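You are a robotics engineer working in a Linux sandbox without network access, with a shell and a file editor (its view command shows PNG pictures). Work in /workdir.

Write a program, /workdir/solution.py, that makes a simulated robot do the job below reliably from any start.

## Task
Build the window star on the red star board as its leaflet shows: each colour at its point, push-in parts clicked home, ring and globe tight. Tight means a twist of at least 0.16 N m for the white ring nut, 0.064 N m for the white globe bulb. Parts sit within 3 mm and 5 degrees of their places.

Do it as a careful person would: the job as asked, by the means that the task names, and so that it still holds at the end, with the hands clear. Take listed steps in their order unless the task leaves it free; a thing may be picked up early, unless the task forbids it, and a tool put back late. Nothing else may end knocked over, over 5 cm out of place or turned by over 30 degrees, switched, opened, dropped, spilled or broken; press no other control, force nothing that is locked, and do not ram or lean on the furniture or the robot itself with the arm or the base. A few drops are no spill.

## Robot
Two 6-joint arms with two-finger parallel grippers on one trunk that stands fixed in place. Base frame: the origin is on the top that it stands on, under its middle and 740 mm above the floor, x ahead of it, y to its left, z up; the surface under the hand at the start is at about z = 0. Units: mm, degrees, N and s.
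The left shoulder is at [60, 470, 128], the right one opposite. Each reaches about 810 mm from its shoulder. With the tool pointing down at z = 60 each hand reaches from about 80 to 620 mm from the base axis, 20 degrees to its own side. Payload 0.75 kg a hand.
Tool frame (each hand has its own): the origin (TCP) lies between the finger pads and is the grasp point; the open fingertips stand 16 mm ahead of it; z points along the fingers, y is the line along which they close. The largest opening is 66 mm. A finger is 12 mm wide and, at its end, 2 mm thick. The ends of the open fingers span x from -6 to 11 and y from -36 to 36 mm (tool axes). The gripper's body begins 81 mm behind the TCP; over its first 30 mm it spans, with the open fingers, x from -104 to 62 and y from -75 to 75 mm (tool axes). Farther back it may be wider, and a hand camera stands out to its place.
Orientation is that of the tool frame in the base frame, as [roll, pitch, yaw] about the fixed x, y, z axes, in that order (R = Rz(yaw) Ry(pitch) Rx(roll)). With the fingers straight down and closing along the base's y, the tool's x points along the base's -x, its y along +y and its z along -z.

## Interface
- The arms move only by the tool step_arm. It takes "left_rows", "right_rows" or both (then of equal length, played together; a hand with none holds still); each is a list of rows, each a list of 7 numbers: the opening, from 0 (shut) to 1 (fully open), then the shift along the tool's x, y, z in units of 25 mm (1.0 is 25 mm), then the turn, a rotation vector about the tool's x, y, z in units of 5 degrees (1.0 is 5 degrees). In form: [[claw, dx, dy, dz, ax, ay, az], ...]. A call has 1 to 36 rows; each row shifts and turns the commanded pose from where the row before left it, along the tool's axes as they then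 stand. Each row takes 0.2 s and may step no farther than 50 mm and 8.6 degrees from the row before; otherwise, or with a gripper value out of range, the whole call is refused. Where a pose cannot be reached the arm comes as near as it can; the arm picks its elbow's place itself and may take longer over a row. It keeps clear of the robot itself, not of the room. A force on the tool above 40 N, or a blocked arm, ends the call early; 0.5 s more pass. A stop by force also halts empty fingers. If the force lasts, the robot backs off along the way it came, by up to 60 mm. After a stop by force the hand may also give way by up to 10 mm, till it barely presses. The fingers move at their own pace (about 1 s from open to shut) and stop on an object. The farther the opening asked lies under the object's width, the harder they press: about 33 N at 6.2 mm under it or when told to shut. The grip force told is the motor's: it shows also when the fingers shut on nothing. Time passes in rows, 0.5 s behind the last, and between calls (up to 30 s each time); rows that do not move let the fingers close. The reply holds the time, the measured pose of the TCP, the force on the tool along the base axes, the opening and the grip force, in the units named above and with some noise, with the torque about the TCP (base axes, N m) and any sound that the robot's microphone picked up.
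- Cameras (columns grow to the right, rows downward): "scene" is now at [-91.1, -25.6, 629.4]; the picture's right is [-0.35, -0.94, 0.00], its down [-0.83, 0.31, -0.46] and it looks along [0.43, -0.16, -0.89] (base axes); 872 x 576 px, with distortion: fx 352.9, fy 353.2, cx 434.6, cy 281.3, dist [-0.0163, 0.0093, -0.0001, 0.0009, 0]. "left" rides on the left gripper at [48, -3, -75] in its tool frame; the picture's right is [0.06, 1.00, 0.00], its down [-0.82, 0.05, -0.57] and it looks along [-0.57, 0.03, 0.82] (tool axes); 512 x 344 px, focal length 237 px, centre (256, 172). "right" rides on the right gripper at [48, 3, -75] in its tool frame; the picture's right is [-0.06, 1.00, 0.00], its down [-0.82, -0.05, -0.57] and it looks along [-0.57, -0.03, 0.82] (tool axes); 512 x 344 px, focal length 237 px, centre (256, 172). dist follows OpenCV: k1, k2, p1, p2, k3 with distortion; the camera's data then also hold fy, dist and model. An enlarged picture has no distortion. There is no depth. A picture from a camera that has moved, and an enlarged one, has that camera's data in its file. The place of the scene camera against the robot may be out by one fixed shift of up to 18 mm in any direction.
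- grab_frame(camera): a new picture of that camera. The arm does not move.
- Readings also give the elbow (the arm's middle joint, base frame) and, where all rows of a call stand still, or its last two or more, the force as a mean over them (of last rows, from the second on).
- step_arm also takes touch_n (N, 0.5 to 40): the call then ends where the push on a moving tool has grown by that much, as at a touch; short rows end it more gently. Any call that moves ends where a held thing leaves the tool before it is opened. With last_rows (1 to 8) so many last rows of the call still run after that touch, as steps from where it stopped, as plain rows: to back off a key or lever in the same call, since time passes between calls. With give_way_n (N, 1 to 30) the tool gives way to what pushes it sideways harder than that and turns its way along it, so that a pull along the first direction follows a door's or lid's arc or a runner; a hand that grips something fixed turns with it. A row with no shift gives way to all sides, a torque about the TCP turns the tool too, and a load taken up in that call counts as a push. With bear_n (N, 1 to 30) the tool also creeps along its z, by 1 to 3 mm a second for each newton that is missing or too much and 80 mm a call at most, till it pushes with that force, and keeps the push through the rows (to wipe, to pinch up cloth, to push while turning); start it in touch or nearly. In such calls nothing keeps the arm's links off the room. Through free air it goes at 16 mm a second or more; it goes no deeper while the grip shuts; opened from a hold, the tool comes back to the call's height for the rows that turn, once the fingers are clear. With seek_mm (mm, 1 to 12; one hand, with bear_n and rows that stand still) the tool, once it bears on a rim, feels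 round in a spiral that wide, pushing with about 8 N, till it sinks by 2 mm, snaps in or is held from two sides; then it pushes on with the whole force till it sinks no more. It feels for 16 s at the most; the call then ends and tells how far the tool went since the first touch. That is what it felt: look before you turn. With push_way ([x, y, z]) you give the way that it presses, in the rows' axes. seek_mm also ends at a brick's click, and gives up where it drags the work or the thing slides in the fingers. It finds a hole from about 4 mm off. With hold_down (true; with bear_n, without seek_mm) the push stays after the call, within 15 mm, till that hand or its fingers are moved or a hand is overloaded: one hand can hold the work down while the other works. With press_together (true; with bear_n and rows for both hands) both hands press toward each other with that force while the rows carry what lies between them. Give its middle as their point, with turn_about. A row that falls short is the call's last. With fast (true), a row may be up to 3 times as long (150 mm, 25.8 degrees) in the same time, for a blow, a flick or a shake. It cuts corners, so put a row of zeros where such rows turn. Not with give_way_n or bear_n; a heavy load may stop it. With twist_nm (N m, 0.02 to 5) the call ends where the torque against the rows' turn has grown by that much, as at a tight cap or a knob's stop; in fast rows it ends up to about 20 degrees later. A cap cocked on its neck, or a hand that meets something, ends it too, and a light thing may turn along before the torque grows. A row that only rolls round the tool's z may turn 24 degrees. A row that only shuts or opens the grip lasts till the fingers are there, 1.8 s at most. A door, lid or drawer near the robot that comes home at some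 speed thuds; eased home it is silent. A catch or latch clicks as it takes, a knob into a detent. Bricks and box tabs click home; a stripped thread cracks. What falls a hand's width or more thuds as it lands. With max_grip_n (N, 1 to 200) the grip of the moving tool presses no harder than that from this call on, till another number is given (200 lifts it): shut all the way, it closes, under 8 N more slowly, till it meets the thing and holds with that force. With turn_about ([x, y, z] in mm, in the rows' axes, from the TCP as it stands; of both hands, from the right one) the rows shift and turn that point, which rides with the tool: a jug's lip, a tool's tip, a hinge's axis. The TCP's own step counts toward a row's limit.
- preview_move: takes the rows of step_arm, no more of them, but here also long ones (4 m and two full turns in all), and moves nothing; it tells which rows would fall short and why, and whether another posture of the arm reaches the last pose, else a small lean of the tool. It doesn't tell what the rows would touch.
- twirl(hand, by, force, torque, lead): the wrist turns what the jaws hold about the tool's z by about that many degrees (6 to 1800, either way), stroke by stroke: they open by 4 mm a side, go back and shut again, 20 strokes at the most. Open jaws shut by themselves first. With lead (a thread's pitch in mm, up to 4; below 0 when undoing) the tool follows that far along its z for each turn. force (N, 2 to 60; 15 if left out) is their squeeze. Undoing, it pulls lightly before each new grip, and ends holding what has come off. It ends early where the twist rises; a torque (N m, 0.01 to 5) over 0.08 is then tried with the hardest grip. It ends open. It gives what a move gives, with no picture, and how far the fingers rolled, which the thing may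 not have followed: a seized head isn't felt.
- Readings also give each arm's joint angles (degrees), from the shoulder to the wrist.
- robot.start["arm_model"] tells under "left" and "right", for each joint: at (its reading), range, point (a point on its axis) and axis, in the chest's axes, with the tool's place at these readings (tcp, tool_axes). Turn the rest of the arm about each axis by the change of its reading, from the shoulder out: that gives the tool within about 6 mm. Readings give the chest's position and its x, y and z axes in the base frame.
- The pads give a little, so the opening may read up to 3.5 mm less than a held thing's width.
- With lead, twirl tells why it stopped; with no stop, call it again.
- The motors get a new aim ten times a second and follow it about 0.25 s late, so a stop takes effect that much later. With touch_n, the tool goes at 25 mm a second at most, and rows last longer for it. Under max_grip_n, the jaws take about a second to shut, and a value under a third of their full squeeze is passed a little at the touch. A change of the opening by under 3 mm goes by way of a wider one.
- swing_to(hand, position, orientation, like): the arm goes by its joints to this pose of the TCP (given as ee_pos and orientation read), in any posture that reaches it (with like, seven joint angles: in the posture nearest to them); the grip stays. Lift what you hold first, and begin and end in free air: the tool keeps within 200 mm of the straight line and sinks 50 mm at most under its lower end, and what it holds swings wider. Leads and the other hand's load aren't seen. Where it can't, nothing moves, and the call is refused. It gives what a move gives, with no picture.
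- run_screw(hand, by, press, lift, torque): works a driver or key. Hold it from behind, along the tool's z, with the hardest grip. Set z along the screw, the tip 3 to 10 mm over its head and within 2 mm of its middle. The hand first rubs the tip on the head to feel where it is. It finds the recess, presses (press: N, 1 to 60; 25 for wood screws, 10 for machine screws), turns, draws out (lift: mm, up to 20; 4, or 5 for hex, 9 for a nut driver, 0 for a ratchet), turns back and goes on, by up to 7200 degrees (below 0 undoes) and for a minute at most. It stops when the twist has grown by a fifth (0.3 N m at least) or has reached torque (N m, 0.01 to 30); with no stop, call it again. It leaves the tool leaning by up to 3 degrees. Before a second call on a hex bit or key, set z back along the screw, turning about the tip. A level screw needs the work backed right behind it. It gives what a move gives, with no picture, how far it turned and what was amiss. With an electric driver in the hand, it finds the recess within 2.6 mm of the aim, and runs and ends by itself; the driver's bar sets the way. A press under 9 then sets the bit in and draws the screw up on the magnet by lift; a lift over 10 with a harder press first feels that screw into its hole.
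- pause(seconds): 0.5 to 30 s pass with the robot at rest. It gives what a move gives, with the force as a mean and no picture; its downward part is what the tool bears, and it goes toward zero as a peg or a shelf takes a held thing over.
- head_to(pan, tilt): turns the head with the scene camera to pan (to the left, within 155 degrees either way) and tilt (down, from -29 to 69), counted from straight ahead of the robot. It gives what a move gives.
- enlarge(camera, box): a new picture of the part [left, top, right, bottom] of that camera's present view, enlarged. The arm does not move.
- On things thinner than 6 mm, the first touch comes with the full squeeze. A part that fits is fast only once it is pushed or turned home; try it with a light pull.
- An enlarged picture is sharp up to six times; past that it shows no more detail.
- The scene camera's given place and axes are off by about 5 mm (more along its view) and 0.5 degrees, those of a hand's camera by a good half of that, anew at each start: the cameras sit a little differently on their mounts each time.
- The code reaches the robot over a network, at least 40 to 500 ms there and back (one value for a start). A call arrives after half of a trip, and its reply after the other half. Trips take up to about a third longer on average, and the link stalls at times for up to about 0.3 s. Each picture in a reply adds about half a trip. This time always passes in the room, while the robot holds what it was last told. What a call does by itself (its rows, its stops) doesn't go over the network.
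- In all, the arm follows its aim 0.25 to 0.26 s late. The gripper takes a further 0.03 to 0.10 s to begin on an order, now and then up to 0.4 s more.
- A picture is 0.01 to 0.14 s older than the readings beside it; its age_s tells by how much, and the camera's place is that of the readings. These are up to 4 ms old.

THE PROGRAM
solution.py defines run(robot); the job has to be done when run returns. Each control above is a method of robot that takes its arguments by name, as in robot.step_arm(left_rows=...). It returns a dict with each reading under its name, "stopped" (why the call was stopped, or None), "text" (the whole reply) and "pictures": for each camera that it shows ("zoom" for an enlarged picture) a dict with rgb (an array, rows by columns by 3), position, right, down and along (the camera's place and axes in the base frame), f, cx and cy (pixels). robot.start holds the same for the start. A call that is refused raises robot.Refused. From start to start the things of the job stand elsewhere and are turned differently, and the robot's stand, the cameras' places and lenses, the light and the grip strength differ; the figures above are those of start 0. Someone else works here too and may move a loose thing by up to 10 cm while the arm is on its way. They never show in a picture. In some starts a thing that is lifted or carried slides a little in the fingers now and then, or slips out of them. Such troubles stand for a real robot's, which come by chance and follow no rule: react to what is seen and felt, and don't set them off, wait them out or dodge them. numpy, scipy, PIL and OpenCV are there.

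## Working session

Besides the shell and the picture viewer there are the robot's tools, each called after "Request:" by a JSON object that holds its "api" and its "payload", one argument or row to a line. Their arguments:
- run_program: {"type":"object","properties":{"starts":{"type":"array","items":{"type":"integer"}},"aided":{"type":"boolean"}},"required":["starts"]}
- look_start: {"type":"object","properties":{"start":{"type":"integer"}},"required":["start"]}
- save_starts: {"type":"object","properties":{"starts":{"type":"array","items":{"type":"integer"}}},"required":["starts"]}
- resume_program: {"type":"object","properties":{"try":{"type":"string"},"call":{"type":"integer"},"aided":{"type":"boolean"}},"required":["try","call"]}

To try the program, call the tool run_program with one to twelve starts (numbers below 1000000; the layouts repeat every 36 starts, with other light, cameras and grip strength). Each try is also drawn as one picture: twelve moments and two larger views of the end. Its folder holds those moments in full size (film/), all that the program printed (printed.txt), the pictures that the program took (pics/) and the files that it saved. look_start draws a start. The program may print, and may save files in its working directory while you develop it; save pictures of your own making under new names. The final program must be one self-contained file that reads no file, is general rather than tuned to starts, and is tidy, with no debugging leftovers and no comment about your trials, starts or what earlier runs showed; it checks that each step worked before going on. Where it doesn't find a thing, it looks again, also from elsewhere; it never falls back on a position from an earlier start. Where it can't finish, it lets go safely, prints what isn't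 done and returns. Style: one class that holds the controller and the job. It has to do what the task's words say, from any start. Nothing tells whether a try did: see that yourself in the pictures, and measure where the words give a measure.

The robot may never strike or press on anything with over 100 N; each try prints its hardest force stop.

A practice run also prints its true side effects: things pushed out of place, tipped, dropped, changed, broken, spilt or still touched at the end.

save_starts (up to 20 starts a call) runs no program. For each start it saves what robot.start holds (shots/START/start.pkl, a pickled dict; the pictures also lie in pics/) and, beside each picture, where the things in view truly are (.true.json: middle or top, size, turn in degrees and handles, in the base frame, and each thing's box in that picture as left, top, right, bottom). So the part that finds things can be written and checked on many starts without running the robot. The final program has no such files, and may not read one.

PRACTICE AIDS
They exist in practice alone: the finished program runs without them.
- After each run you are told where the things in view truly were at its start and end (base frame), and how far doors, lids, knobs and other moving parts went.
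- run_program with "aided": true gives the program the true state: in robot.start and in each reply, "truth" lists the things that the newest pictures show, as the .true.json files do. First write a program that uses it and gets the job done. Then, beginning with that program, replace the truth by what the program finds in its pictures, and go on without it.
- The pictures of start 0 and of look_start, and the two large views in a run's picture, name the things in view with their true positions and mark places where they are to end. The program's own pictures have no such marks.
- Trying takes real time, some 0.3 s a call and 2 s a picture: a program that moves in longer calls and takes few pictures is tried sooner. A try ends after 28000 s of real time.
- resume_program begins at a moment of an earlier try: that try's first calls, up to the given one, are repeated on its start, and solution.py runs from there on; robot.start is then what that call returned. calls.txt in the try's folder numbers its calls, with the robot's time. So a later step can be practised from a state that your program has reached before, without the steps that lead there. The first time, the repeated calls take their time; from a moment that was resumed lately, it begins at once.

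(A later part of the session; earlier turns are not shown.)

View /workdir/tmp/a.png

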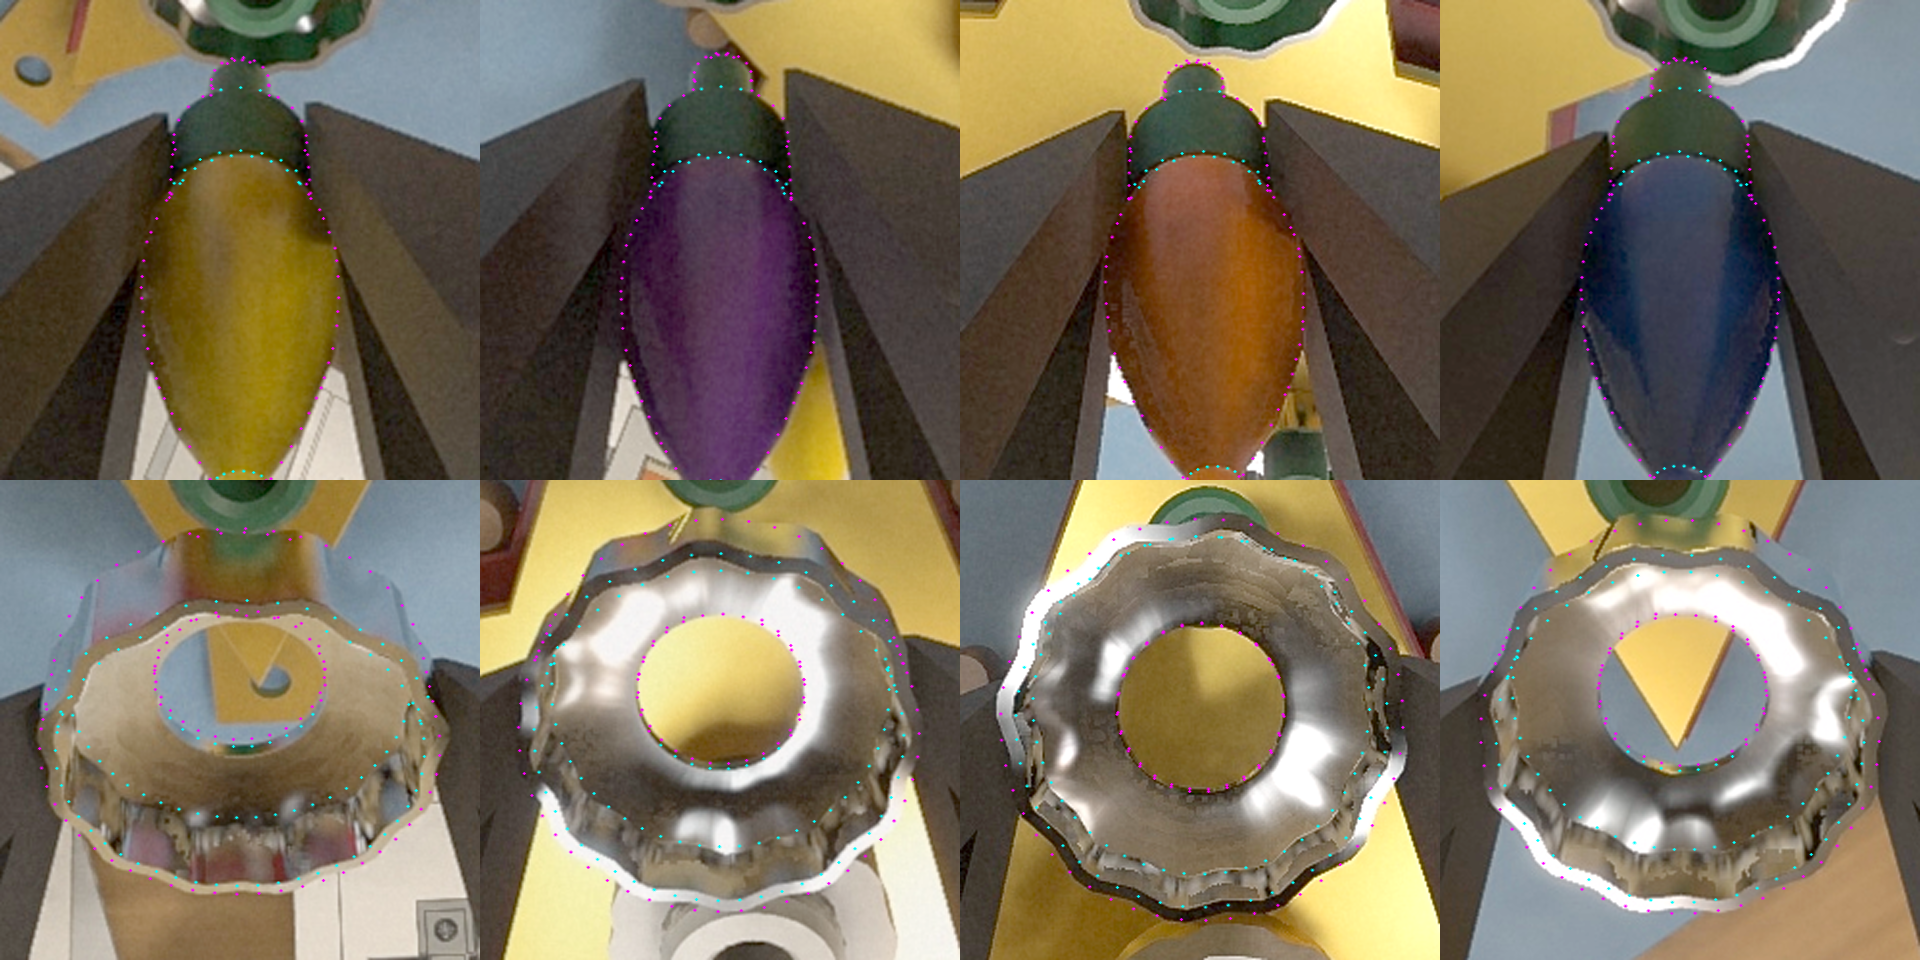

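```bash
cd /workdir && wc -l src/*.py && cat mk.sh && cat src/a_head.py && cat src/c_kit.py
```

```text
  228 src/a_head.py
  114 src/b_shapes.py
  158 src/c_kit.py
  218 src/d_fit.py
  264 src/f_plan.py
  245 src/fb_find.py
  340 src/g_control.py
  376 src/h_job.py
 1943 total
#!/bin/bash
cd /workdir; cat src/*.py exp/devtail.py > star.py; if [ -n "$1" ]; then cat star.py "$@" > solution.py; fi
"""Builds the window star on the red star board.

The head camera finds the board and the parts. Each arm is then calibrated against the board with
its hand camera. Every part is looked at before it is gripped, measured in the fingers, set on its
place and looked at again. Lengths are in mm, angles in degrees, poses are 4 x 4 matrices.
"""
import functools
import itertools
import math
from collections import Counter

import cv2
import numpy as np
from scipy.ndimage import gaussian_filter1d

cv2.setNumThreads(1)

X, Y, Z = np.eye(3)

# ---------------------------------------------------------------- poses


def unit(vector):
    vector = np.asarray(vector, float)
    return vector / (np.linalg.norm(vector, axis=-1, keepdims=True) + 1e-12)


def turn(vector):
    """The rotation matrix of a rotation vector."""
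    return cv2.Rodrigues(np.radians(np.asarray(vector, float)))[0]


def turn_of(rotation):
    """The rotation vector of a rotation matrix."""
    return np.degrees(cv2.Rodrigues(np.ascontiguousarray(rotation[:3, :3]))[0].ravel())


def pose_of(position=(0, 0, 0), rotation=np.eye(3)):
    pose = np.eye(4)
    pose[:3, :3], pose[:3, 3] = rotation, position
    return pose


def inverse(pose):
    return pose_of(-pose[:3, :3].T @ pose[:3, 3], pose[:3, :3].T)


def carry(pose, points):
    return np.asarray(points, float) @ pose[:3, :3].T + pose[:3, 3]


def shifted(pose, shift):
    return pose_of(pose[:3, 3] + shift, pose[:3, :3])


def moved(pose, step):
    """The pose shifted by step[:3] and turned about its own origin by step[3:], in outer axes."""
    return pose_of(pose[:3, 3] + step[:3], turn(step[3:]) @ pose[:3, :3])


def step_between(start, end):
    return np.r_[end[:3, 3] - start[:3, 3], turn_of(end[:3, :3] @ start[:3, :3].T)]


def angle_between(first, second):
    return math.degrees(math.acos(np.clip(unit(first) @ unit(second), -1, 1)))


def lean(first, second):
    """The smallest rotation that takes one direction to another."""
    axis = np.cross(first, second)
    if np.linalg.norm(axis) < 1e-9:
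        axis = np.cross(first, X if abs(first[0]) < 0.9 else Y)
    return turn(unit(axis) * angle_between(first, second))


def axis_pose(centre, axis):
    """A pose with its z along this axis and its y level."""
    return pose_of(centre, turn(Z * bearing(axis)) @ turn(Y * angle_between(Z, axis)))


def heading(degrees):
    return np.array([math.cos(math.radians(degrees)), math.sin(math.radians(degrees)), 0.0])


def bearing(vector):
    return math.degrees(math.atan2(vector[1], vector[0]))


def wrapped(degrees, period=360):
    return (degrees + period / 2) % period - period / 2


# ---------------------------------------------------------------- arms

SIDE = {"right": 1, "left": -1}
DOWN = np.diag([-1.0, 1.0, -1.0])
FULL_OPENING = 66.0
CAMERA_MOUNT = np.array([47.6, 2.8, -75.5])
# The fingers touch at their tips first. Gripped there at this tilt, a part's axis points at the camera.
PINCH = np.array([3.7, 0.0, 13.0])
CAMERA_TILT = -26.0
# A joint rests short of its aim by its slack, give or take its friction.
USUAL_SLACK = np.array([0.0, -0.7, 0.2, 0.2, -0.4, 0.0])
FRICTION = np.array([0.17, 0.7, 0.38, 0.0, 0.0, 0.1])
# The twist, in N m, that the last joint reads when it turns freely.
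WRIST_DRAG = 0.15
# N m for each degree that a joint stands off its aim.
STIFFNESS = np.array([0.75, 3.0, 3.0, 0.18, 0.65, 0.18])
# Six joint offsets, three sags, the shift of the arm's base, the shift and the turn of its camera.
ERROR_DOUBT = np.array([1, 0.4, 0.4, 2, 2, 3, 0.5, 0.5, 0.5, 12, 12, 3, 3, 3, 3, 0.3, 0.3, 0.3])


def arm_geometry(start, hand):
    """Link lengths and joint ranges, taken from the robot's own model."""
    model = start["arm_model"][hand]
    points = np.array(model["point"]) + np.round(start["chest position"])
    shoulder, elbow, wrist = points[1], points[3], points[5]
    outward = heading(SIDE[hand] * model["at"][0])
    upper = elbow - shoulder
    return {
        "side": SIDE[hand],
        "shoulder": shoulder,
        "upper": np.linalg.norm(upper),
        "crook": math.degrees(math.atan2(upper @ outward, upper[2])) - model["at"][1],
        "fore": np.linalg.norm(wrist - elbow),
        "hand": np.linalg.norm(np.array(model["tcp"]) - model["point"][5]),
        "range": np.delete(np.array(model["range"]), 2, axis=0),
    }


def forward(arm, joints):
    """The tool's pose at these joint angles."""
    waist = turn(Z * arm["side"] * joints[0])
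    elbow = arm["shoulder"] + waist @ turn(Y * (joints[1] + arm["crook"])) @ Z * arm["upper"]
    fore = waist @ turn(Y * (joints[1] + joints[2]))
    tool = fore @ turn(Z * arm["side"] * joints[3]) @ turn(Y * joints[4]) @ turn(Z * arm["side"] * joints[5])
    return pose_of(elbow + fore[:, 2] * arm["fore"] + tool[:, 2] * arm["hand"], tool)


def backward(arm, tool):
    """The joint angles, elbow up, for a pose of the tool; None beyond the arm's length."""
    wrist = tool[:3, 3] - tool[:3, 2] * arm["hand"] - arm["shoulder"]
    out, upper, fore = math.hypot(wrist[0], wrist[1]), arm["upper"], arm["fore"]
    cosine = (out ** 2 + wrist[2] ** 2 - upper ** 2 - fore ** 2) / (2 * upper * fore)
    if abs(cosine) >= 1:
        return None
    bend = math.acos(cosine)
    rise = math.atan2(out, wrist[2]) - math.atan2(fore * math.sin(bend), upper + fore * cosine)
    waist = bearing(wrist)
    rest = (turn(Z * waist) @ turn(Y * math.degrees(rise + bend))).T @ tool[:3, :3]
    return np.array([
        arm["side"] * waist,
        math.degrees(rise) - arm["crook"],
        math.degrees(bend) + arm["crook"],
        arm["side"] * bearing(rest[:, 2]),
        math.degrees(math.acos(np.clip(rest[2, 2], -1, 1))),
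        arm["side"] * math.degrees(math.atan2(rest[2, 1], -rest[2, 0])),
    ])


def new_arm(start, hand):
    """An arm with its calibration (`errors`), its last reading and the pose that it was last told (`aim`)."""
    arm, read = arm_geometry(start, hand), read_pose(start, hand)
    camera = picture_pose(start["pictures"][hand])
    mount = pose_of(CAMERA_MOUNT * [1, SIDE[hand], 1], read[:3, :3].T @ camera[:3, :3])
    arm.update(read=read, mount=mount, camera_shift=(camera - read @ mount)[:3, 3], errors=np.zeros(len(ERROR_DOUBT)),
               picture=start["pictures"][hand], sightings=[], drags=[], slack=USUAL_SLACK.copy(), lead=np.zeros(6), opening=FULL_OPENING, part=None, held=None)
    arm["aim"] = forward(arm, backward(arm, read) + USUAL_SLACK)
    return arm


def read_pose(reading, hand):
    roll, pitch, yaw = reading[f"{hand}_orientation"]
    return pose_of(reading[f"{hand}_ee_pos"], turn(Z * yaw) @ turn(Y * pitch) @ turn(X * roll))


def joint_errors(joints, errors):
    """What the joints truly stand beyond their readings: fixed offsets and sag under the arm's weight."""
    upper, fore, hand = np.sin(np.radians([joints[1], joints[1] + joints[2], joints[1] + joints[2] + joints[4]]))
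    return errors[:6] + [0, errors[6] * upper, errors[7] * (fore - 1), 0, errors[8] * hand, 0]


def tool_at(arm, joints, errors=None):
    """Where the tool truly is when the joints read so."""
    errors = arm["errors"] if errors is None else errors
    return shifted(forward(arm, joints + joint_errors(joints, errors)), errors[9:12])


def joints_for(arm, tool):
    """What the joints read when the tool truly is there; None out of reach."""
    joints = backward(arm, shifted(tool, -arm["errors"][9:12]))
    if joints is None:
        return None
    return joints - joint_errors(joints - arm["errors"][:6], arm["errors"])


def give(arm, joints):
    """How far each joint is aimed ahead for one newton of push straight down."""
    height = forward(arm, joints)[2, 3]
    drops = np.array([height - forward(arm, joints + step)[2, 3] for step in 0.1 * np.eye(6)])
    return np.degrees(drops * 10) / 1000 / STIFFNESS


def true_mount(arm, errors=None):
    return moved(arm["mount"], (arm["errors"] if errors is None else errors)[12:])


def calibrate(arm, board):
    """Fits the arm's errors to all that its camera has seen of the board and of its own fingers."""
    def miss(sighting, errors):
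        seen = true_mount(arm, errors) @ sighting["seen"]
        if sighting["joints"] is None:
            return step_between(np.eye(4), seen)
        return step_between(board, tool_at(arm, sighting["joints"], errors) @ seen)

    errors = arm["errors"]
    stiffness, pull = np.diag(ERROR_DOUBT ** -2), -errors * ERROR_DOUBT ** -2
    for sighting in arm["sightings"]:
        now = miss(sighting, errors)
        if "jacobian" not in sighting or len(arm["sightings"]) < 12:
            sighting["jacobian"] = np.array([(miss(sighting, errors + step) - now) * 10
                                             for step in 0.1 * np.eye(len(errors))]).T
        weighted = sighting["jacobian"].T @ sighting["weight"]
        stiffness, pull = stiffness + weighted @ sighting["jacobian"], pull - weighted @ now
    arm["errors"] = errors + np.linalg.solve(stiffness, pull)


# ---------------------------------------------------------------- the kit
# The board's frame has its origin on the table under the centre pin and its x towards the hanger.

MAT_TOP = 11.0
BOARD_TOP = 23.0
STAR_TOP = 40.0
MAT = box_corners(430, -450, -135.5, 161)
PINS = [heading(72 * k) * 72 for k in range(5)]
BOARD = drawing(border(star_corners(125, 62), BOARD_TOP, "board", 4))
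BOARD_AND_MAT = drawing(border(star_corners(125, 62), BOARD_TOP, "board", 4) + border(MAT, MAT_TOP, "mat", 12))
TILTS = (0, 180, *(way * tilt for tilt in (15, 25, 35, 45, 55, 62, 70, 90, 110, 125, 135, 145, 155, 165) for way in (1, -1)))
BULB_COLOURS = ("yellow", "red", "blue", "orange", "purple")


def arc(radius, height, first, last, count):
    return [(radius * math.cos(a), height + radius * math.sin(a)) for a in np.radians(np.linspace(first, last, count))]


def gold_star():
    """Its origin lies in the middle of its underside."""
    edges = border(star_corners(118, 58), 3, "gold", 4) + ring(Z * 16, 15, "any", 24, -1)
    for pin in PINS:
        edges += ring(pin + Z * 3, 9, "any", 12, -1)
    plate = [(*(point * share - Z * 1.5), 2.5) for point, *_ in border(star_corners(115, 56), 3, "gold", 12, 0)
             for share in ([1, 1, 1], [0.6, 0.6, 1])]
    collar = [(*(heading(30 * k) * 15 + Z * 10), 6.5) for k in range(12)]
    return {**drawing(edges), "balls": np.array(plate + collar), "hull": np.array(star_corners(60, 50)),
            "low": 0.0, "high": 16.0, "radius": 118.0}


SHAPES = {
    "star": gold_star(),
    "sleeve": lathe([(5.2, 0), (11, 0), (11, 14), (8, 14), (8, 38.7), (6.7, 40), (5.2, 40), (4.1, 38.9), (4.1, 26),
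                     (0, 26), (0, 13), (4.1, 13), (4.1, 1.1)], [(40, "green")], 20),
    "holder": lathe([(7.9, 0), (18.9, 0), (18.9, 14), (13.9, 14), (13.9, 48.5), (12.5, 50), (7.9, 50), (6.7, 48.8),
                     (6.7, 31), (0, 31), (0, 15), (6.7, 15), (6.7, 1.2)], [(50, "white")], 25),
    "nut": lathe([(14.4, 0), (22, 0), (22, 12), (14.4, 12)], [(12, "white")], 6),
    "globe": lathe([(0, 0), (3.3, 0), (5.9, 3), (5.9, 17), (7.4, 20), *arc(20.1, 40.1, -60, 90, 21)],
                   [(20.5, "any"), (60, "white")], 30, [(5.9, height) for height in (5.8, 8.6, 11.4, 14.2, 16.9)]),
    "cup": lathe([(8.7, 0), (16, 0), (18.4, 3.5), (18.4, 14), (17, 14), (17, 4), (8.7, 1.2)], [(14, "any")], 7),
    "fuse": lathe([(0, 0), (3.2, 0), (3.2, 6), (2.9, 6), (2.9, 26), (3.2, 26), (3.2, 32), (0, 32)], [(32, "glass")], 16),
    **{colour: lathe([(0, 0), (2.4, 0), (3.4, 1), (3.4, 12), (7.3, 12), (7.3, 22), (6.7, 22), (8.4, 26), (9.3, 30),
                      (9.3, 34), (8.7, 39), (7.2, 44), (4.9, 49), (2.1, 54), (0, 54)], [(22.5, "green"), (54, colour)], 27)
       for colour in BULB_COLOURS},
}


def holding(width, opening, height, pinch=PINCH, blind=0, tilts=TILTS):
    """How a part is held: its width between the fingers, their opening before that, the height on the
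    part and the point on the tool where they pinch, and how near to its axis the camera must not look."""
    return {"width": width, "opening": opening, "height": height, "pinch": np.array(pinch, float), "blind": blind,
            "tilts": tilts}


HOLDS = {
    "fuse": holding(6.4, 22, 0, tilts=(90, -90, 70, -70, 110, -110)),
    "holder": holding(28, 44, -6.5, blind=20),
    "sleeve": holding(16, 32, -1.5, blind=20),
    "star": holding(42, 58, 10),
    "nut": holding(44, 60, -1, (1, 0, 13)),
    "cup": holding(37, 52, 1),
    "globe": holding(40, 56, 10, (1, 0, 10), blind=40),
    **{colour: holding(14, 34, -9.5, blind=35) for colour in BULB_COLOURS},
}


def mouth(*rings):
    """The top of a sleeve or of the holder, as circles of (radius, depth)."""
    return drawing([edge for radius, depth in rings for edge in ring(-Z * depth, radius, "any", 28)])


def step(kind, poses, entry, force, socket=None, twist=None, thread=0):
    """A place on the board: the part's poses there, how far it slides in, the push that this may take,
    the mouth that it goes into or over with its position, the twist that makes it tight and the length
    of its thread."""
    return {"kind": kind, "poses": poses, "entry": entry, "force": force, "socket": socket, "twist": twist, "thread": thread}


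SLEEVE_MOUTHS = [(mouth((6.7, 0), (5.2, 0), (4.1, 1.1)), pin + Z * 63) for pin in PINS]
HOLDER_MOUTH = (mouth((12.5, 0), (7.9, 0), (6.7, 1.2)), Z * 73)
LIGHT, FIRM = 5, 30
PITCH = 2.0
STEPS = [
    step("fuse", [axis_pose((-40, 0, 29.5), Y * way) for way in (1, -1)], 5, FIRM),
    step("holder", [pose_of(Z * 48)], 14, FIRM),
    *[step("sleeve", [pose_of(pin + Z * 43)], 12, FIRM) for pin in PINS],
    step("star", [pose_of(Z * 37)], 36, LIGHT),
    step("nut", [pose_of(Z * 65)], 14, LIGHT, HOLDER_MOUTH, 0.16, 6),
    *[step("cup", [pose_of(pin + Z * 48)], 22, LIGHT, socket) for pin, socket in zip(PINS, SLEEVE_MOUTHS)],
    *[step(colour, [pose_of(pin + Z * 78)], 12, FIRM, socket)
      for colour, pin, socket in zip(BULB_COLOURS, PINS, SLEEVE_MOUTHS)],
    step("globe", [pose_of(Z * 94)], 9, LIGHT, HOLDER_MOUTH, 0.064, 5),
]
NAMES = {"fuse": "glass fuse", "holder": "white lamp holder", "sleeve": "green lamp sleeve", "star": "gold star",
         "nut": "white ring nut", "cup": "silver reflector cup", "globe": "white globe bulb",
         **{colour: f"{colour} bulb" for colour in BULB_COLOURS}}
# Where the head camera looks for parts, and where a part may be put down for a new grip.
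TILES = [*((x, y, 20) for y in (-410, -150, 110, 330) for x in (65, -165)), (240, -480, 20), (-350, -170, 20), (-350, 250, 20)]
SPOTS = [*((-195, y, 0) for y in (60, 0, 120, -60, -120, -180)), *((x, y, MAT_TOP) for y in (-210, -290, 290) for x in (30, -50))]
# The angles from the upright at which a part may be let go there, each with the angle at which it comes to rest.
SETTLES = {"star": {0: 0}, "nut": {0: 0}, "cup": {0: 0, 45: 0, 90: 90}, "fuse": {90: 90}, "holder": {0: 0, 98: 98},
           "sleeve": {0: 0, 96: 96}, "globe": {70: 70, 130: 70}, **{colour: {86: 86} for colour in BULB_COLOURS}}


def ramp(value, zero, one):
    return np.clip((value - zero) / (one - zero), 0, 1)


def colour_map(view, colour):
    """How much each pixel looks like a colour, from 0 to 1."""
    maps = view["maps"]
    if "chroma" not in maps:
        logs = np.log(cv2.GaussianBlur(view["rgb"], (0, 0), 0.8) + 4)
        maps["chroma"] = logs[..., 0] - logs[..., 1], logs[..., 2] - logs[..., 1], np.exp(logs.max(axis=2))
    if colour not in maps:
        red, blue, light = maps["chroma"]
        maps[colour] = {
            "mat": lambda: ramp(blue - red, 0.02, 0.22) * ramp(abs(red + blue + 0.07), 0.3, 0.15) * ramp(light, 35, 80),
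            "board": lambda: ramp(red + blue, 0.02, 0.25) * ramp(blue, 0.3, 0.15) * ramp(light, 30, 110),
            "gold": lambda: ramp(blue + 1.3 * red, -0.3, -0.6) * ramp(red, 0.05, 0.15) * ramp(light, 25, 70),
            "green": lambda: ramp(red + 0.5 * blue, -0.17, -0.35) * ramp(red, 0.22, 0.1) * ramp(blue, 0.12, 0.0),
            "white": lambda: ramp(red - blue, -0.12, 0.05) * ramp(red - blue, 0.75, 0.5) * ramp(light, 50, 75)
            * ramp(red + blue, 0.2, 0.08),
            "yellow": lambda: ramp(blue + 1.3 * red, -0.4, -0.9) * ramp(red, 0.1, 0.18) * ramp(red, 0.58, 0.48),
            "orange": lambda: ramp(red, 0.52, 0.68) * ramp(red, 1.2, 1.0) * ramp(blue, -0.5, -0.9),
            "red": lambda: ramp(red, 0.85, 1.2) * ramp(blue, -1.3, -1.0) * ramp(blue, 0.45, 0.25),
            "blue": lambda: ramp(blue, 0.22, 0.45) * ramp(red, 0.2, 0.0),
            "silver": lambda: glints(view) * ramp(red - blue, -0.25, -0.1) * ramp(red - blue, 0.65, 0.45),
            "glass": lambda: ramp(faded(view, red - blue), 0.04, 0.2) * ramp(light, 45, 70) * ramp(abs(red + blue), 0.5, 0.3)
            * ramp(red - blue, -0.25, -0.15),
            "purple": lambda: ramp(blue, 0.15, 0.4) * ramp(red, 0.05, 0.3),
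        }[colour]().astype(np.float32)
    return maps[colour]


def glints(view):
    """Spots of a few mm that are paler than what lies round them, as on polished metal."""
    pale = np.log(cv2.GaussianBlur(view["rgb"], (0, 0), 0.7).min(axis=2) + 12)
    size = round(9 * scale_at(view, middle_of(view)))
    return ramp(cv2.morphologyEx(pale, cv2.MORPH_TOPHAT, np.ones((max(size, 3),) * 2)), 0.15, 0.55)


def faded(view, warmth):
    """How much greyer each pixel is than the wood round it."""
    size = 2 * round(9 * scale_at(view, middle_of(view))) + 3
    around = cv2.medianBlur(np.clip(warmth * 80 + 100, 0, 255).astype(np.uint8), min(size, 255)) / 80 - 1.25
    return np.maximum(around, 0.75) - warmth


def white_balance(rgb):
    """The channel gains that give the mat its usual colour; None where too little of it shows."""
    red, green, blue = cv2.split(cv2.GaussianBlur(rgb, (0, 0), 1).astype(np.float32) + 4)
    mat = (blue > 1.15 * red) & (green > 1.05 * red) & (blue > green) & (blue < 1.45 * green) & (green > 40)
    if mat.sum() < 3000:
        return None
    return np.array([78, 96, 109]) / np.median(rgb[mat], axis=0)
```

```bash
cd /workdir && cat src/h_job.py
```

```text
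    # ------------------------------------------------------------ taking and placing

    def close_view(self, hand, kind, centre, margin):
        """A hand's picture that a part fills."""
        shape = SHAPES[kind]
        if kind == "star":
            return self.hand_view(hand)
        return self.hand_view(hand, centre, max(shape["high"], shape["radius"]) + margin)

    def look_at(self, hand, part):
        """Measures a part from close by; returns (merit, pose)."""
        kind = part["kind"]
        view = self.close_view(hand, kind, part["pose"][:3, 3], 20)
        score, pose = max((refit(view, kind, pose) for pose in (part["pose"], *part["others"])), key=lambda found: found[0])
        D.note('look', kind, step_between(part["pose"], pose), score, D.err(kind, pose)); D.dump('look_' + kind, view, pose=pose, prior=part["pose"])  #dev
        return score, pose

    def take(self, hand, part, grip):
        """Picks a part up; returns False instead if it lies so that another grip is called for."""
        arm, hold, planned = self.arms[hand], HOLDS[part["kind"]], part["pose"]
        arm["opening"] = hold["opening"]
        self.failed.append(planned @ grip)
        self.travel(hand, hover_over(planned @ grip))
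        score, pose = self.look_at(hand, part)
        if score < 0.5:
            raise Trouble("the part is not where it was")
        part.update(pose=pose, others=[], merit=1.0)
        if differ(part["kind"], planned, pose):
            self.failed.pop()
            return False
        tool = pose @ grip
        self.move(hand, shifted(tool, Z * 14))
        self.lower(hand, tool, hold["pinch"], 1.0, 1)
        miss = carry(tool, hold["pinch"]) - carry(self.tool(hand), hold["pinch"])
        self.move(hand, shifted(self.tool(hand), miss - Z * min(self.doubts(part) - 1, 2)), free=False)
        self.grip(hand, 0, 8)
        arm["held"] = inverse(self.tool(hand)) @ pose
        self.grip(hand, 0)
        D.note('grip', self.width(hand), step_between(inverse(grip), arm["held"]), D.err(part["kind"], part["pose"]))  #dev
        if not 0.6 * hold["width"] < self.width(hand) < hold["width"] + 6:
            raise Trouble("the fingers did not close on the part")
        arm["part"] = part
        self.move(hand, shifted(self.tool(hand), Z * 40))
        self.failed.pop()
        return True

    def measure_held(self, hand, view):
        """Finds how the part sits in the fingers, where it may have slid or turned."""
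        arm = self.arms[hand]
        kind, best = arm["part"]["kind"], None
        shape = dict(SHAPES[kind], paint=[(0, "any")]) if kind == "fuse" else SHAPES[kind]
        inside, pinch = dict(view, pose=true_mount(arm)), pose_of(HOLDS[kind]["pinch"])
        if kind != "star":
            inside["cover"] = 0 * view["cover"]
        for angle in (0, 12, -12, 25, -25, 40, -40):
            start = pinch @ pose_of(0 * X, turn(Y * angle)) @ inverse(pinch) @ arm["held"]
            found = fit([inside], shape, start, [3, 2, 2, 4, 8, 4], spreads_for(kind))
            if best is None or found["share"] > best["share"] + 0.02:
                best = found
            if best["share"] > 0.5 and angle < 0:
                break
        D.note('held', step_between(arm["held"], best["pose"]), best["share"], D.err(kind, self.tool(hand) @ best["pose"])); D.dump('held_' + kind, inside, pose=best["pose"], prior=arm["held"])  #dev
        if best["share"] < 0.2:
            raise Trouble("the part cannot be made out in the fingers")
        arm["held"] = best["pose"]

    def sight_place(self, hand, place, put):
        """Measures the held part and its place with the same camera; returns how far the place seems shifted."""
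        arm, kind = self.arms[hand], place["kind"]
        hover = shifted(put, Z * (place["entry"] + 22))
        if place["socket"] is None:
            self.travel(hand, hover)
            view, seat = self.hand_view(hand), place["poses"][0][:3, 3]
            board = None if kind == "star" else self.sight_board(hand, view)
            if kind != "star":
                view = self.close_view(hand, kind, (self.tool(hand) @ arm["held"])[:3, 3], 10)
            self.measure_held(hand, view)
            return np.zeros(3) if board is None else carry(board, seat) - carry(self.board, seat)
        shape, centre = place["socket"][0], carry(self.board, place["socket"][1])
        aside = unit((centre - carry(hover, CAMERA_MOUNT)) * [1, 1, 0]) * (1.6 * SHAPES[kind]["radius"] - 11)
        self.travel(hand, shifted(hover, aside))
        view = self.close_view(hand, kind, 0.75 * (self.tool(hand) @ arm["held"])[:3, 3] + 0.25 * centre, 16)
        self.measure_held(hand, view)
        cover_up(view, SHAPES[kind], self.tool(hand) @ arm["held"])
        found = max((fit([view], shape, pose_of(centre + shift), [2, 2, 0.5, 0.5, 0.5, 0.1], [1, 0.6, 0.4, 0.25, 0.2], pose_of(centre))
                     for shift in (0 * X, *(1.5 * heading(angle) for angle in range(0, 360, 60)))),
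                    key=lambda found: found["count"])
        D.note('mouth', found["pose"][:3, 3] - centre, found["share"], found["count"]); D.dump('mouth_' + kind, view, pose=found["pose"], shape=shape)  #dev
        return found["pose"][:3, 3] - centre if found["count"] > 25 else np.zeros(3)

    def clicked(self):
        return "snap" in self.sounds or "click" in self.sounds

    def press(self, hand, goal, tip, entry, force):
        """Slides the held part down to its seat; returns how far above it the part stopped.

        Where the part resists, the joints are aimed so that the push goes straight down.
        """
        def height():
            return (carry(self.tool(hand), tip) - carry(goal, tip))[2]

        arm, push = self.arms[hand], 0.0
        drag = np.median(arm["drags"][-7:])
        for _ in range(50):
            before = height()
            joints = joints_for(arm, shifted(goal, Z * (before - (5 if 8 < before < entry - 5 else 2.5))))
            self.follow(hand, [joints + give(arm, joints) * push], 48, free=False)
            load, moving = self.load(hand) - drag, before - height() > 0.8
            D.note('  push', push, carry(self.tool(hand), tip) - carry(goal, tip), load, self.sounds, D.near(arm["part"]["kind"], goal @ arm["held"]))  #dev
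            if self.clicked():
                break
            if moving:
                push = min(push, max(load - 1, 0))
                if load < 1.5 and height() > entry:
                    self.learn_slack(hand, joints)
            elif load > (force if height() < 7 else LIGHT):
                break
            elif load > 1.5:
                push += 2 if push < 6 else 4
            else:
                arm["slack"][1] += 0.25
        return height()

    def ease(self, hand):
        """Takes the push off."""
        self.arms[hand]["lead"] = np.zeros(6)
        self.follow(hand, [self.joints(hand)], 15, free=False)

    def release(self, hand):
        arm = self.arms[hand]
        part, arm["part"] = arm["part"], None
        part["pose"] = self.tool(hand) @ arm["held"]
        self.grip(hand, HOLDS[part["kind"]]["opening"])
        self.move(hand, hover_over(self.tool(hand)))

    def insert(self, hand, place, put):
        """Sets the held part on its place, pushes it home and lets go."""
        arm, kind, entry = self.arms[hand], place["kind"], place["entry"]
        part, planned = arm["part"], arm["held"]
        for attempt in range(6):
            shift = self.sight_place(hand, place, put) + 0.7 * math.sqrt(max(attempt - 1, 0)) * heading(137 * (attempt + len(self.failed)))
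            seats = [shifted(self.board @ pose, shift) for pose in place["poses"]]
            if differ(kind, planned, arm["held"]):
                put, planned = plan_put(self.room(part), arm, seats, entry + 22)[1], arm["held"]
                if put is None:
                    break
                continue
            goal = seated(kind, put @ arm["held"], seats) @ inverse(arm["held"])
            tip = carry(arm["held"], Z * (0 if kind == "fuse" else SHAPES[kind]["low"]))
            self.lower(hand, shifted(goal, Z * (entry + 2)), tip, 0.6)
            self.sounds = ""
            height = self.press(hand, goal, tip, entry, place["force"])
            self.ease(hand)
            D.note('PRESSED', kind, attempt, height, self.sounds)  #dev
            if height < 5 and (place["force"] == LIGHT or self.clicked()):
                part.update(placed=True, place=place, turned=0.0)
                self.release(hand)
                part["pose"] = goal @ arm["held"]
                return
            self.move(hand, shifted(self.tool(hand), Z * (entry + 15 - height)))
        self.failed += [put] * (put is not None)
        raise Trouble("the part does not go home")

    def set_down(self, hand, put, goal):
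        """Puts the held part down on the bench."""
        arm, kind = self.arms[hand], self.arms[hand]["part"]["kind"]
        self.travel(hand, shifted(put, Z * 25))
        tool = seated(kind, put @ arm["held"], [goal]) @ inverse(arm["held"])
        self.lower(hand, shifted(tool, Z * 4), PINCH, 2.0, 1)
        self.sounds = ""
        self.press(hand, tool, PINCH, 2, 2.5)
        self.ease(hand)
        self.release(hand)

    def put_aside(self, hand):
        arm = self.arms[hand]
        room = self.room(arm["part"])
        _, put, goal = plan_put(room, arm, [pose for pose, _ in stopovers(room, arm["part"]["kind"])], 25)
        if put is None:
            put = pose_of(stopovers(room, "nut")[0][0][:3, 3], DOWN)
            lowest = min(carry(put @ arm["held"], SHAPES[arm["part"]["kind"]]["hull"])[:, 2].min(), put[2, 3] - 16)
            put = shifted(put, Z * (put[2, 3] - 6 - lowest))
            goal = put @ arm["held"]
        self.set_down(hand, put, goal)

    # ------------------------------------------------------------ screwing

    def twist(self, hand):
        return self.reading[f"{hand}_moment"][2]

    def tighten(self, hand, twist):
        """Turns on in small steps until the part withstands a twist; tells whether it does."""
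        self.grip(hand, 0)
        for _ in range(16):
            self.roll(hand, 0.8, 10, rest=3)
            D.note('  tighten', self.joints(hand)[5], self.twist(hand))  #dev
            if self.twist(hand) > twist:
                self.call("pause", seconds=1.0)
                if self.twist(hand) > twist:
                    return True
        return False

    def screw(self, hand, part):
        """Turns a part down its thread, stroke by stroke, until it is tight."""
        arm, hold, place = self.arms[hand], HOLDS[part["kind"]], part["place"]
        self.use(hand)
        for _ in range(9):
            sunk = min(part["turned"] / 360 * PITCH, place["thread"])
            joints = joints_for(arm, pose_of(part["pose"][:3, 3] + Z * (hold["height"] + hold["pinch"][2] - sunk), DOWN))
            tool = tool_at(arm, np.r_[joints[:5], -160 * arm["side"]])
            arm["opening"] = hold["opening"]
            if np.abs(step_between(self.tool(hand), tool)).max() > 12:
                self.travel(hand, shifted(tool, Z * 30))
            miss = step_between(self.tool(hand), tool)
            if np.linalg.norm(miss[:2]) > 1 or abs(miss[2]) > 2.5:
                self.lower(hand, tool, hold["pinch"], 0.7, 2)
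            self.ease(hand)
            self.grip(hand, 0, 15)
            if self.width(hand) < 0.8 * hold["width"]:
                part["placed"] = False
                raise Trouble("the part has come off its thread")
            joints = self.joints(hand)
            self.follow(hand, [joints + give(arm, joints) * 5], 48, free=False)
            stopped = self.roll(hand, 305, 10, twist_nm=0.11)
            part["turned"] += (self.joints(hand)[5] - joints[5]) * arm["side"]
            D.note('stroke', stopped, part["turned"], self.width(hand), self.twist(hand), step_between(tool, self.tool(hand))[:3], D.near(part["kind"], part["pose"]))  #dev
            tight = stopped and self.tighten(hand, 2 * place["twist"] + WRIST_DRAG)
            if tight and part["turned"] / 360 * PITCH < 0.6 * place["thread"]:
                self.roll(hand, (joints[5] - self.joints(hand)[5]) * arm["side"] - 10, 10)
                tight, part["turned"] = False, 0.0
            self.ease(hand)
            self.grip(hand, hold["opening"])
            if tight:
                part.update(tight=True, pose=shifted(part["pose"], -Z * place["thread"]))
                self.move(hand, hover_over(self.tool(hand)))
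                return
            self.roll(hand, (joints[5] - self.joints(hand)[5]) * arm["side"], 23)
        part["placed"] = False
        raise Trouble("the thread does not take")

    # ------------------------------------------------------------ the order of work

    def plan_move(self, part, pose, goals, lift):
        """The best way for either hand to take a part from a pose to one of these goals."""
        room, best = self.room(part), {"cost": math.inf}
        for hand, bias in (("right", 0), ("left", 2)):
            if best["cost"] > 6:
                plan = plan_transfer(room, self.arms[hand], part["kind"], pose, goals, lift)
                if plan["cost"] + bias < best["cost"]:
                    best = dict(plan, cost=plan["cost"] + bias, hand=hand, part=part, rest=None)
        return best

    def plan_stopover(self, part, onward):
        """The best way to put a part down elsewhere; onward gives the cost of going on from there."""
        best = {"cost": math.inf}
        for pose, rest in stopovers(self.room(part), part["kind"]):
            plan = self.plan_move(part, part["pose"], [pose], 25)
            if plan["cost"] + 4 < best["cost"]:
                best = min(best, dict(plan, cost=plan["cost"] + 4 + onward(rest), rest=rest), key=cost_of)
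        return best

    def choose(self, place):
        """The best next move towards filling a place: straight there, by a stopover, or clearing a neighbour away."""
        def straight(part, pose):
            return self.plan_move(part, pose, goals, place["entry"] + 22)

        def trusted(plan):
            return plan["cost"] + (20 * max(0.85 - plan["part"]["merit"], 0) + 2 * self.doubts(plan["part"]) if "part" in plan else 0)

        goals, best = [self.board @ pose for pose in place["poses"]], {"cost": math.inf}
        parts = sorted(self.loose(place["kind"]), key=lambda part: np.linalg.norm(part["pose"][:3, 3] - goals[0][:3, 3]))
        for part in parts:
            if trusted(best) > 3:
                best = min(best, straight(part, part["pose"]), key=trusted)
        for part in parts:
            if best["cost"] > 14:
                best = min(best, self.plan_stopover(part, lambda rest: straight(part, rest)["cost"]), key=trusted)
        others = [other for other in self.parts if not other["placed"] and other["kind"] not in ("star", place["kind"])]
        for other in sorted(others, key=lambda other: np.linalg.norm(other["pose"][:3, 3] - parts[0]["pose"][:3, 3]))[:3]:
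            if math.isinf(best["cost"]):
                best = self.plan_stopover(other, lambda rest: angle_between(rest[:3, 2], Z) / 10)
        if math.isinf(best["cost"]):
            self.failed += [pose_of(part["pose"][:3, 3]) for part in parts]
            raise Trouble("no hand can get at the part")
        return best

    def advance(self, place):
        """Makes one move towards filling a place."""
        kind = place["kind"]
        if not self.loose(kind):
            raise Trouble("the part is nowhere to be seen")
        plan = self.choose(place)
        hand, part = plan["hand"], plan["part"]
        self.last_seen = part["pose"][:3, 3]
        D.note('PLAN', part["kind"], hand, plan["cost"], part["pose"][:3, 3], 'tilts', *[round(angle_between(a[:3, 2], -Z)) for a in (-part["pose"], part["pose"] @ plan["grip"], plan["put"])], 'rest', None if plan["rest"] is None else plan["rest"][:3, 3], 'merit', part["merit"], len(part["others"]))  #dev
        self.use(hand)
        if not self.take(hand, part, plan["grip"]):
            return
        if plan["rest"] is None:
            self.insert(hand, place, plan["put"])
            self.look_at(hand, part)
        else:
            self.set_down(hand, plan["put"], plan["goal"])
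            part["pose"] = plan["rest"]

    def free_hands(self):
        """Puts down what is still held, opens the fingers and lifts them clear."""
        for hand, arm in self.arms.items():
            for _ in range(3):
                try:
                    if arm["part"] and self.width(hand) > 0.25 * HOLDS[arm["part"]["kind"]]["width"]:
                        self.move(hand, shifted(self.tool(hand), Z * 20))
                        self.put_aside(hand)
                    elif arm["part"]:
                        arm["part"], self.last_seen = None, self.tool(hand)[:3, 3]
                    if self.tool(hand)[2, 3] < 150:
                        self.grip(hand, max(arm["opening"], self.width(hand) + 12))
                        self.move(hand, hover_over(self.tool(hand)))
                    break
                except Trouble as trouble:
                    print(f"While freeing the {hand} hand: {trouble}.")

    def part_on(self, place):
        return next((part for part in self.parts if part["placed"] and part["place"] is place), None)

    def done(self, place):
        part = self.part_on(place)
        return part is not None and (place["twist"] is None or part.get("tight", False))

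    def fill(self, place):
        """Works on a place until it is done; after any trouble it looks the bench over and goes on."""
        troubled = False
        for _ in range(16):
            try:
                if troubled and self.part_on(place) is None:
                    self.search(place["kind"], self.last_seen)
                troubled = False
                if self.part_on(place) is None:
                    self.advance(place)
                elif not self.done(place):
                    self.screw("right", self.part_on(place))
            except Trouble as trouble:
                print(f"{NAMES[place['kind']]}: {trouble}.")
                D.note('TROUBLE', place["kind"], trouble)  #dev
                troubled = True
                self.free_hands()
            if self.done(place):
                D.state(self, f'DONE {place["kind"]} {D.near(place["kind"], self.part_on(place)["pose"])}')  #dev
                return
        raise Trouble(f"gave up on the {NAMES[place['kind']]}")

    def build(self):
        try:
            for hand in self.arms:
                self.park(hand)
            if self.board is None:  #dev
                self.find_board()
                D.dump('leaflet', self.scene_view(carry(self.board, (215, -400, 70)), 70))  #dev
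            self.survey()
            for place in STEPS:
                if not self.done(place):
                    self.fill(place)
        except Trouble as trouble:
            print(f"Stopped: {trouble}.")
        self.free_hands()
        for hand in self.arms:
            try:
                self.park(hand)
            except Trouble as trouble:
                print(f"The {hand} hand could not be parked: {trouble}.")
        missing = Counter(NAMES[place["kind"]] for place in STEPS if not self.done(place))
        print("Not done: " + ", ".join(f"{count} {name}" for name, count in missing.items()) if missing else "The star is built.")


def run(robot):
    StarBuilder(robot).build()
```

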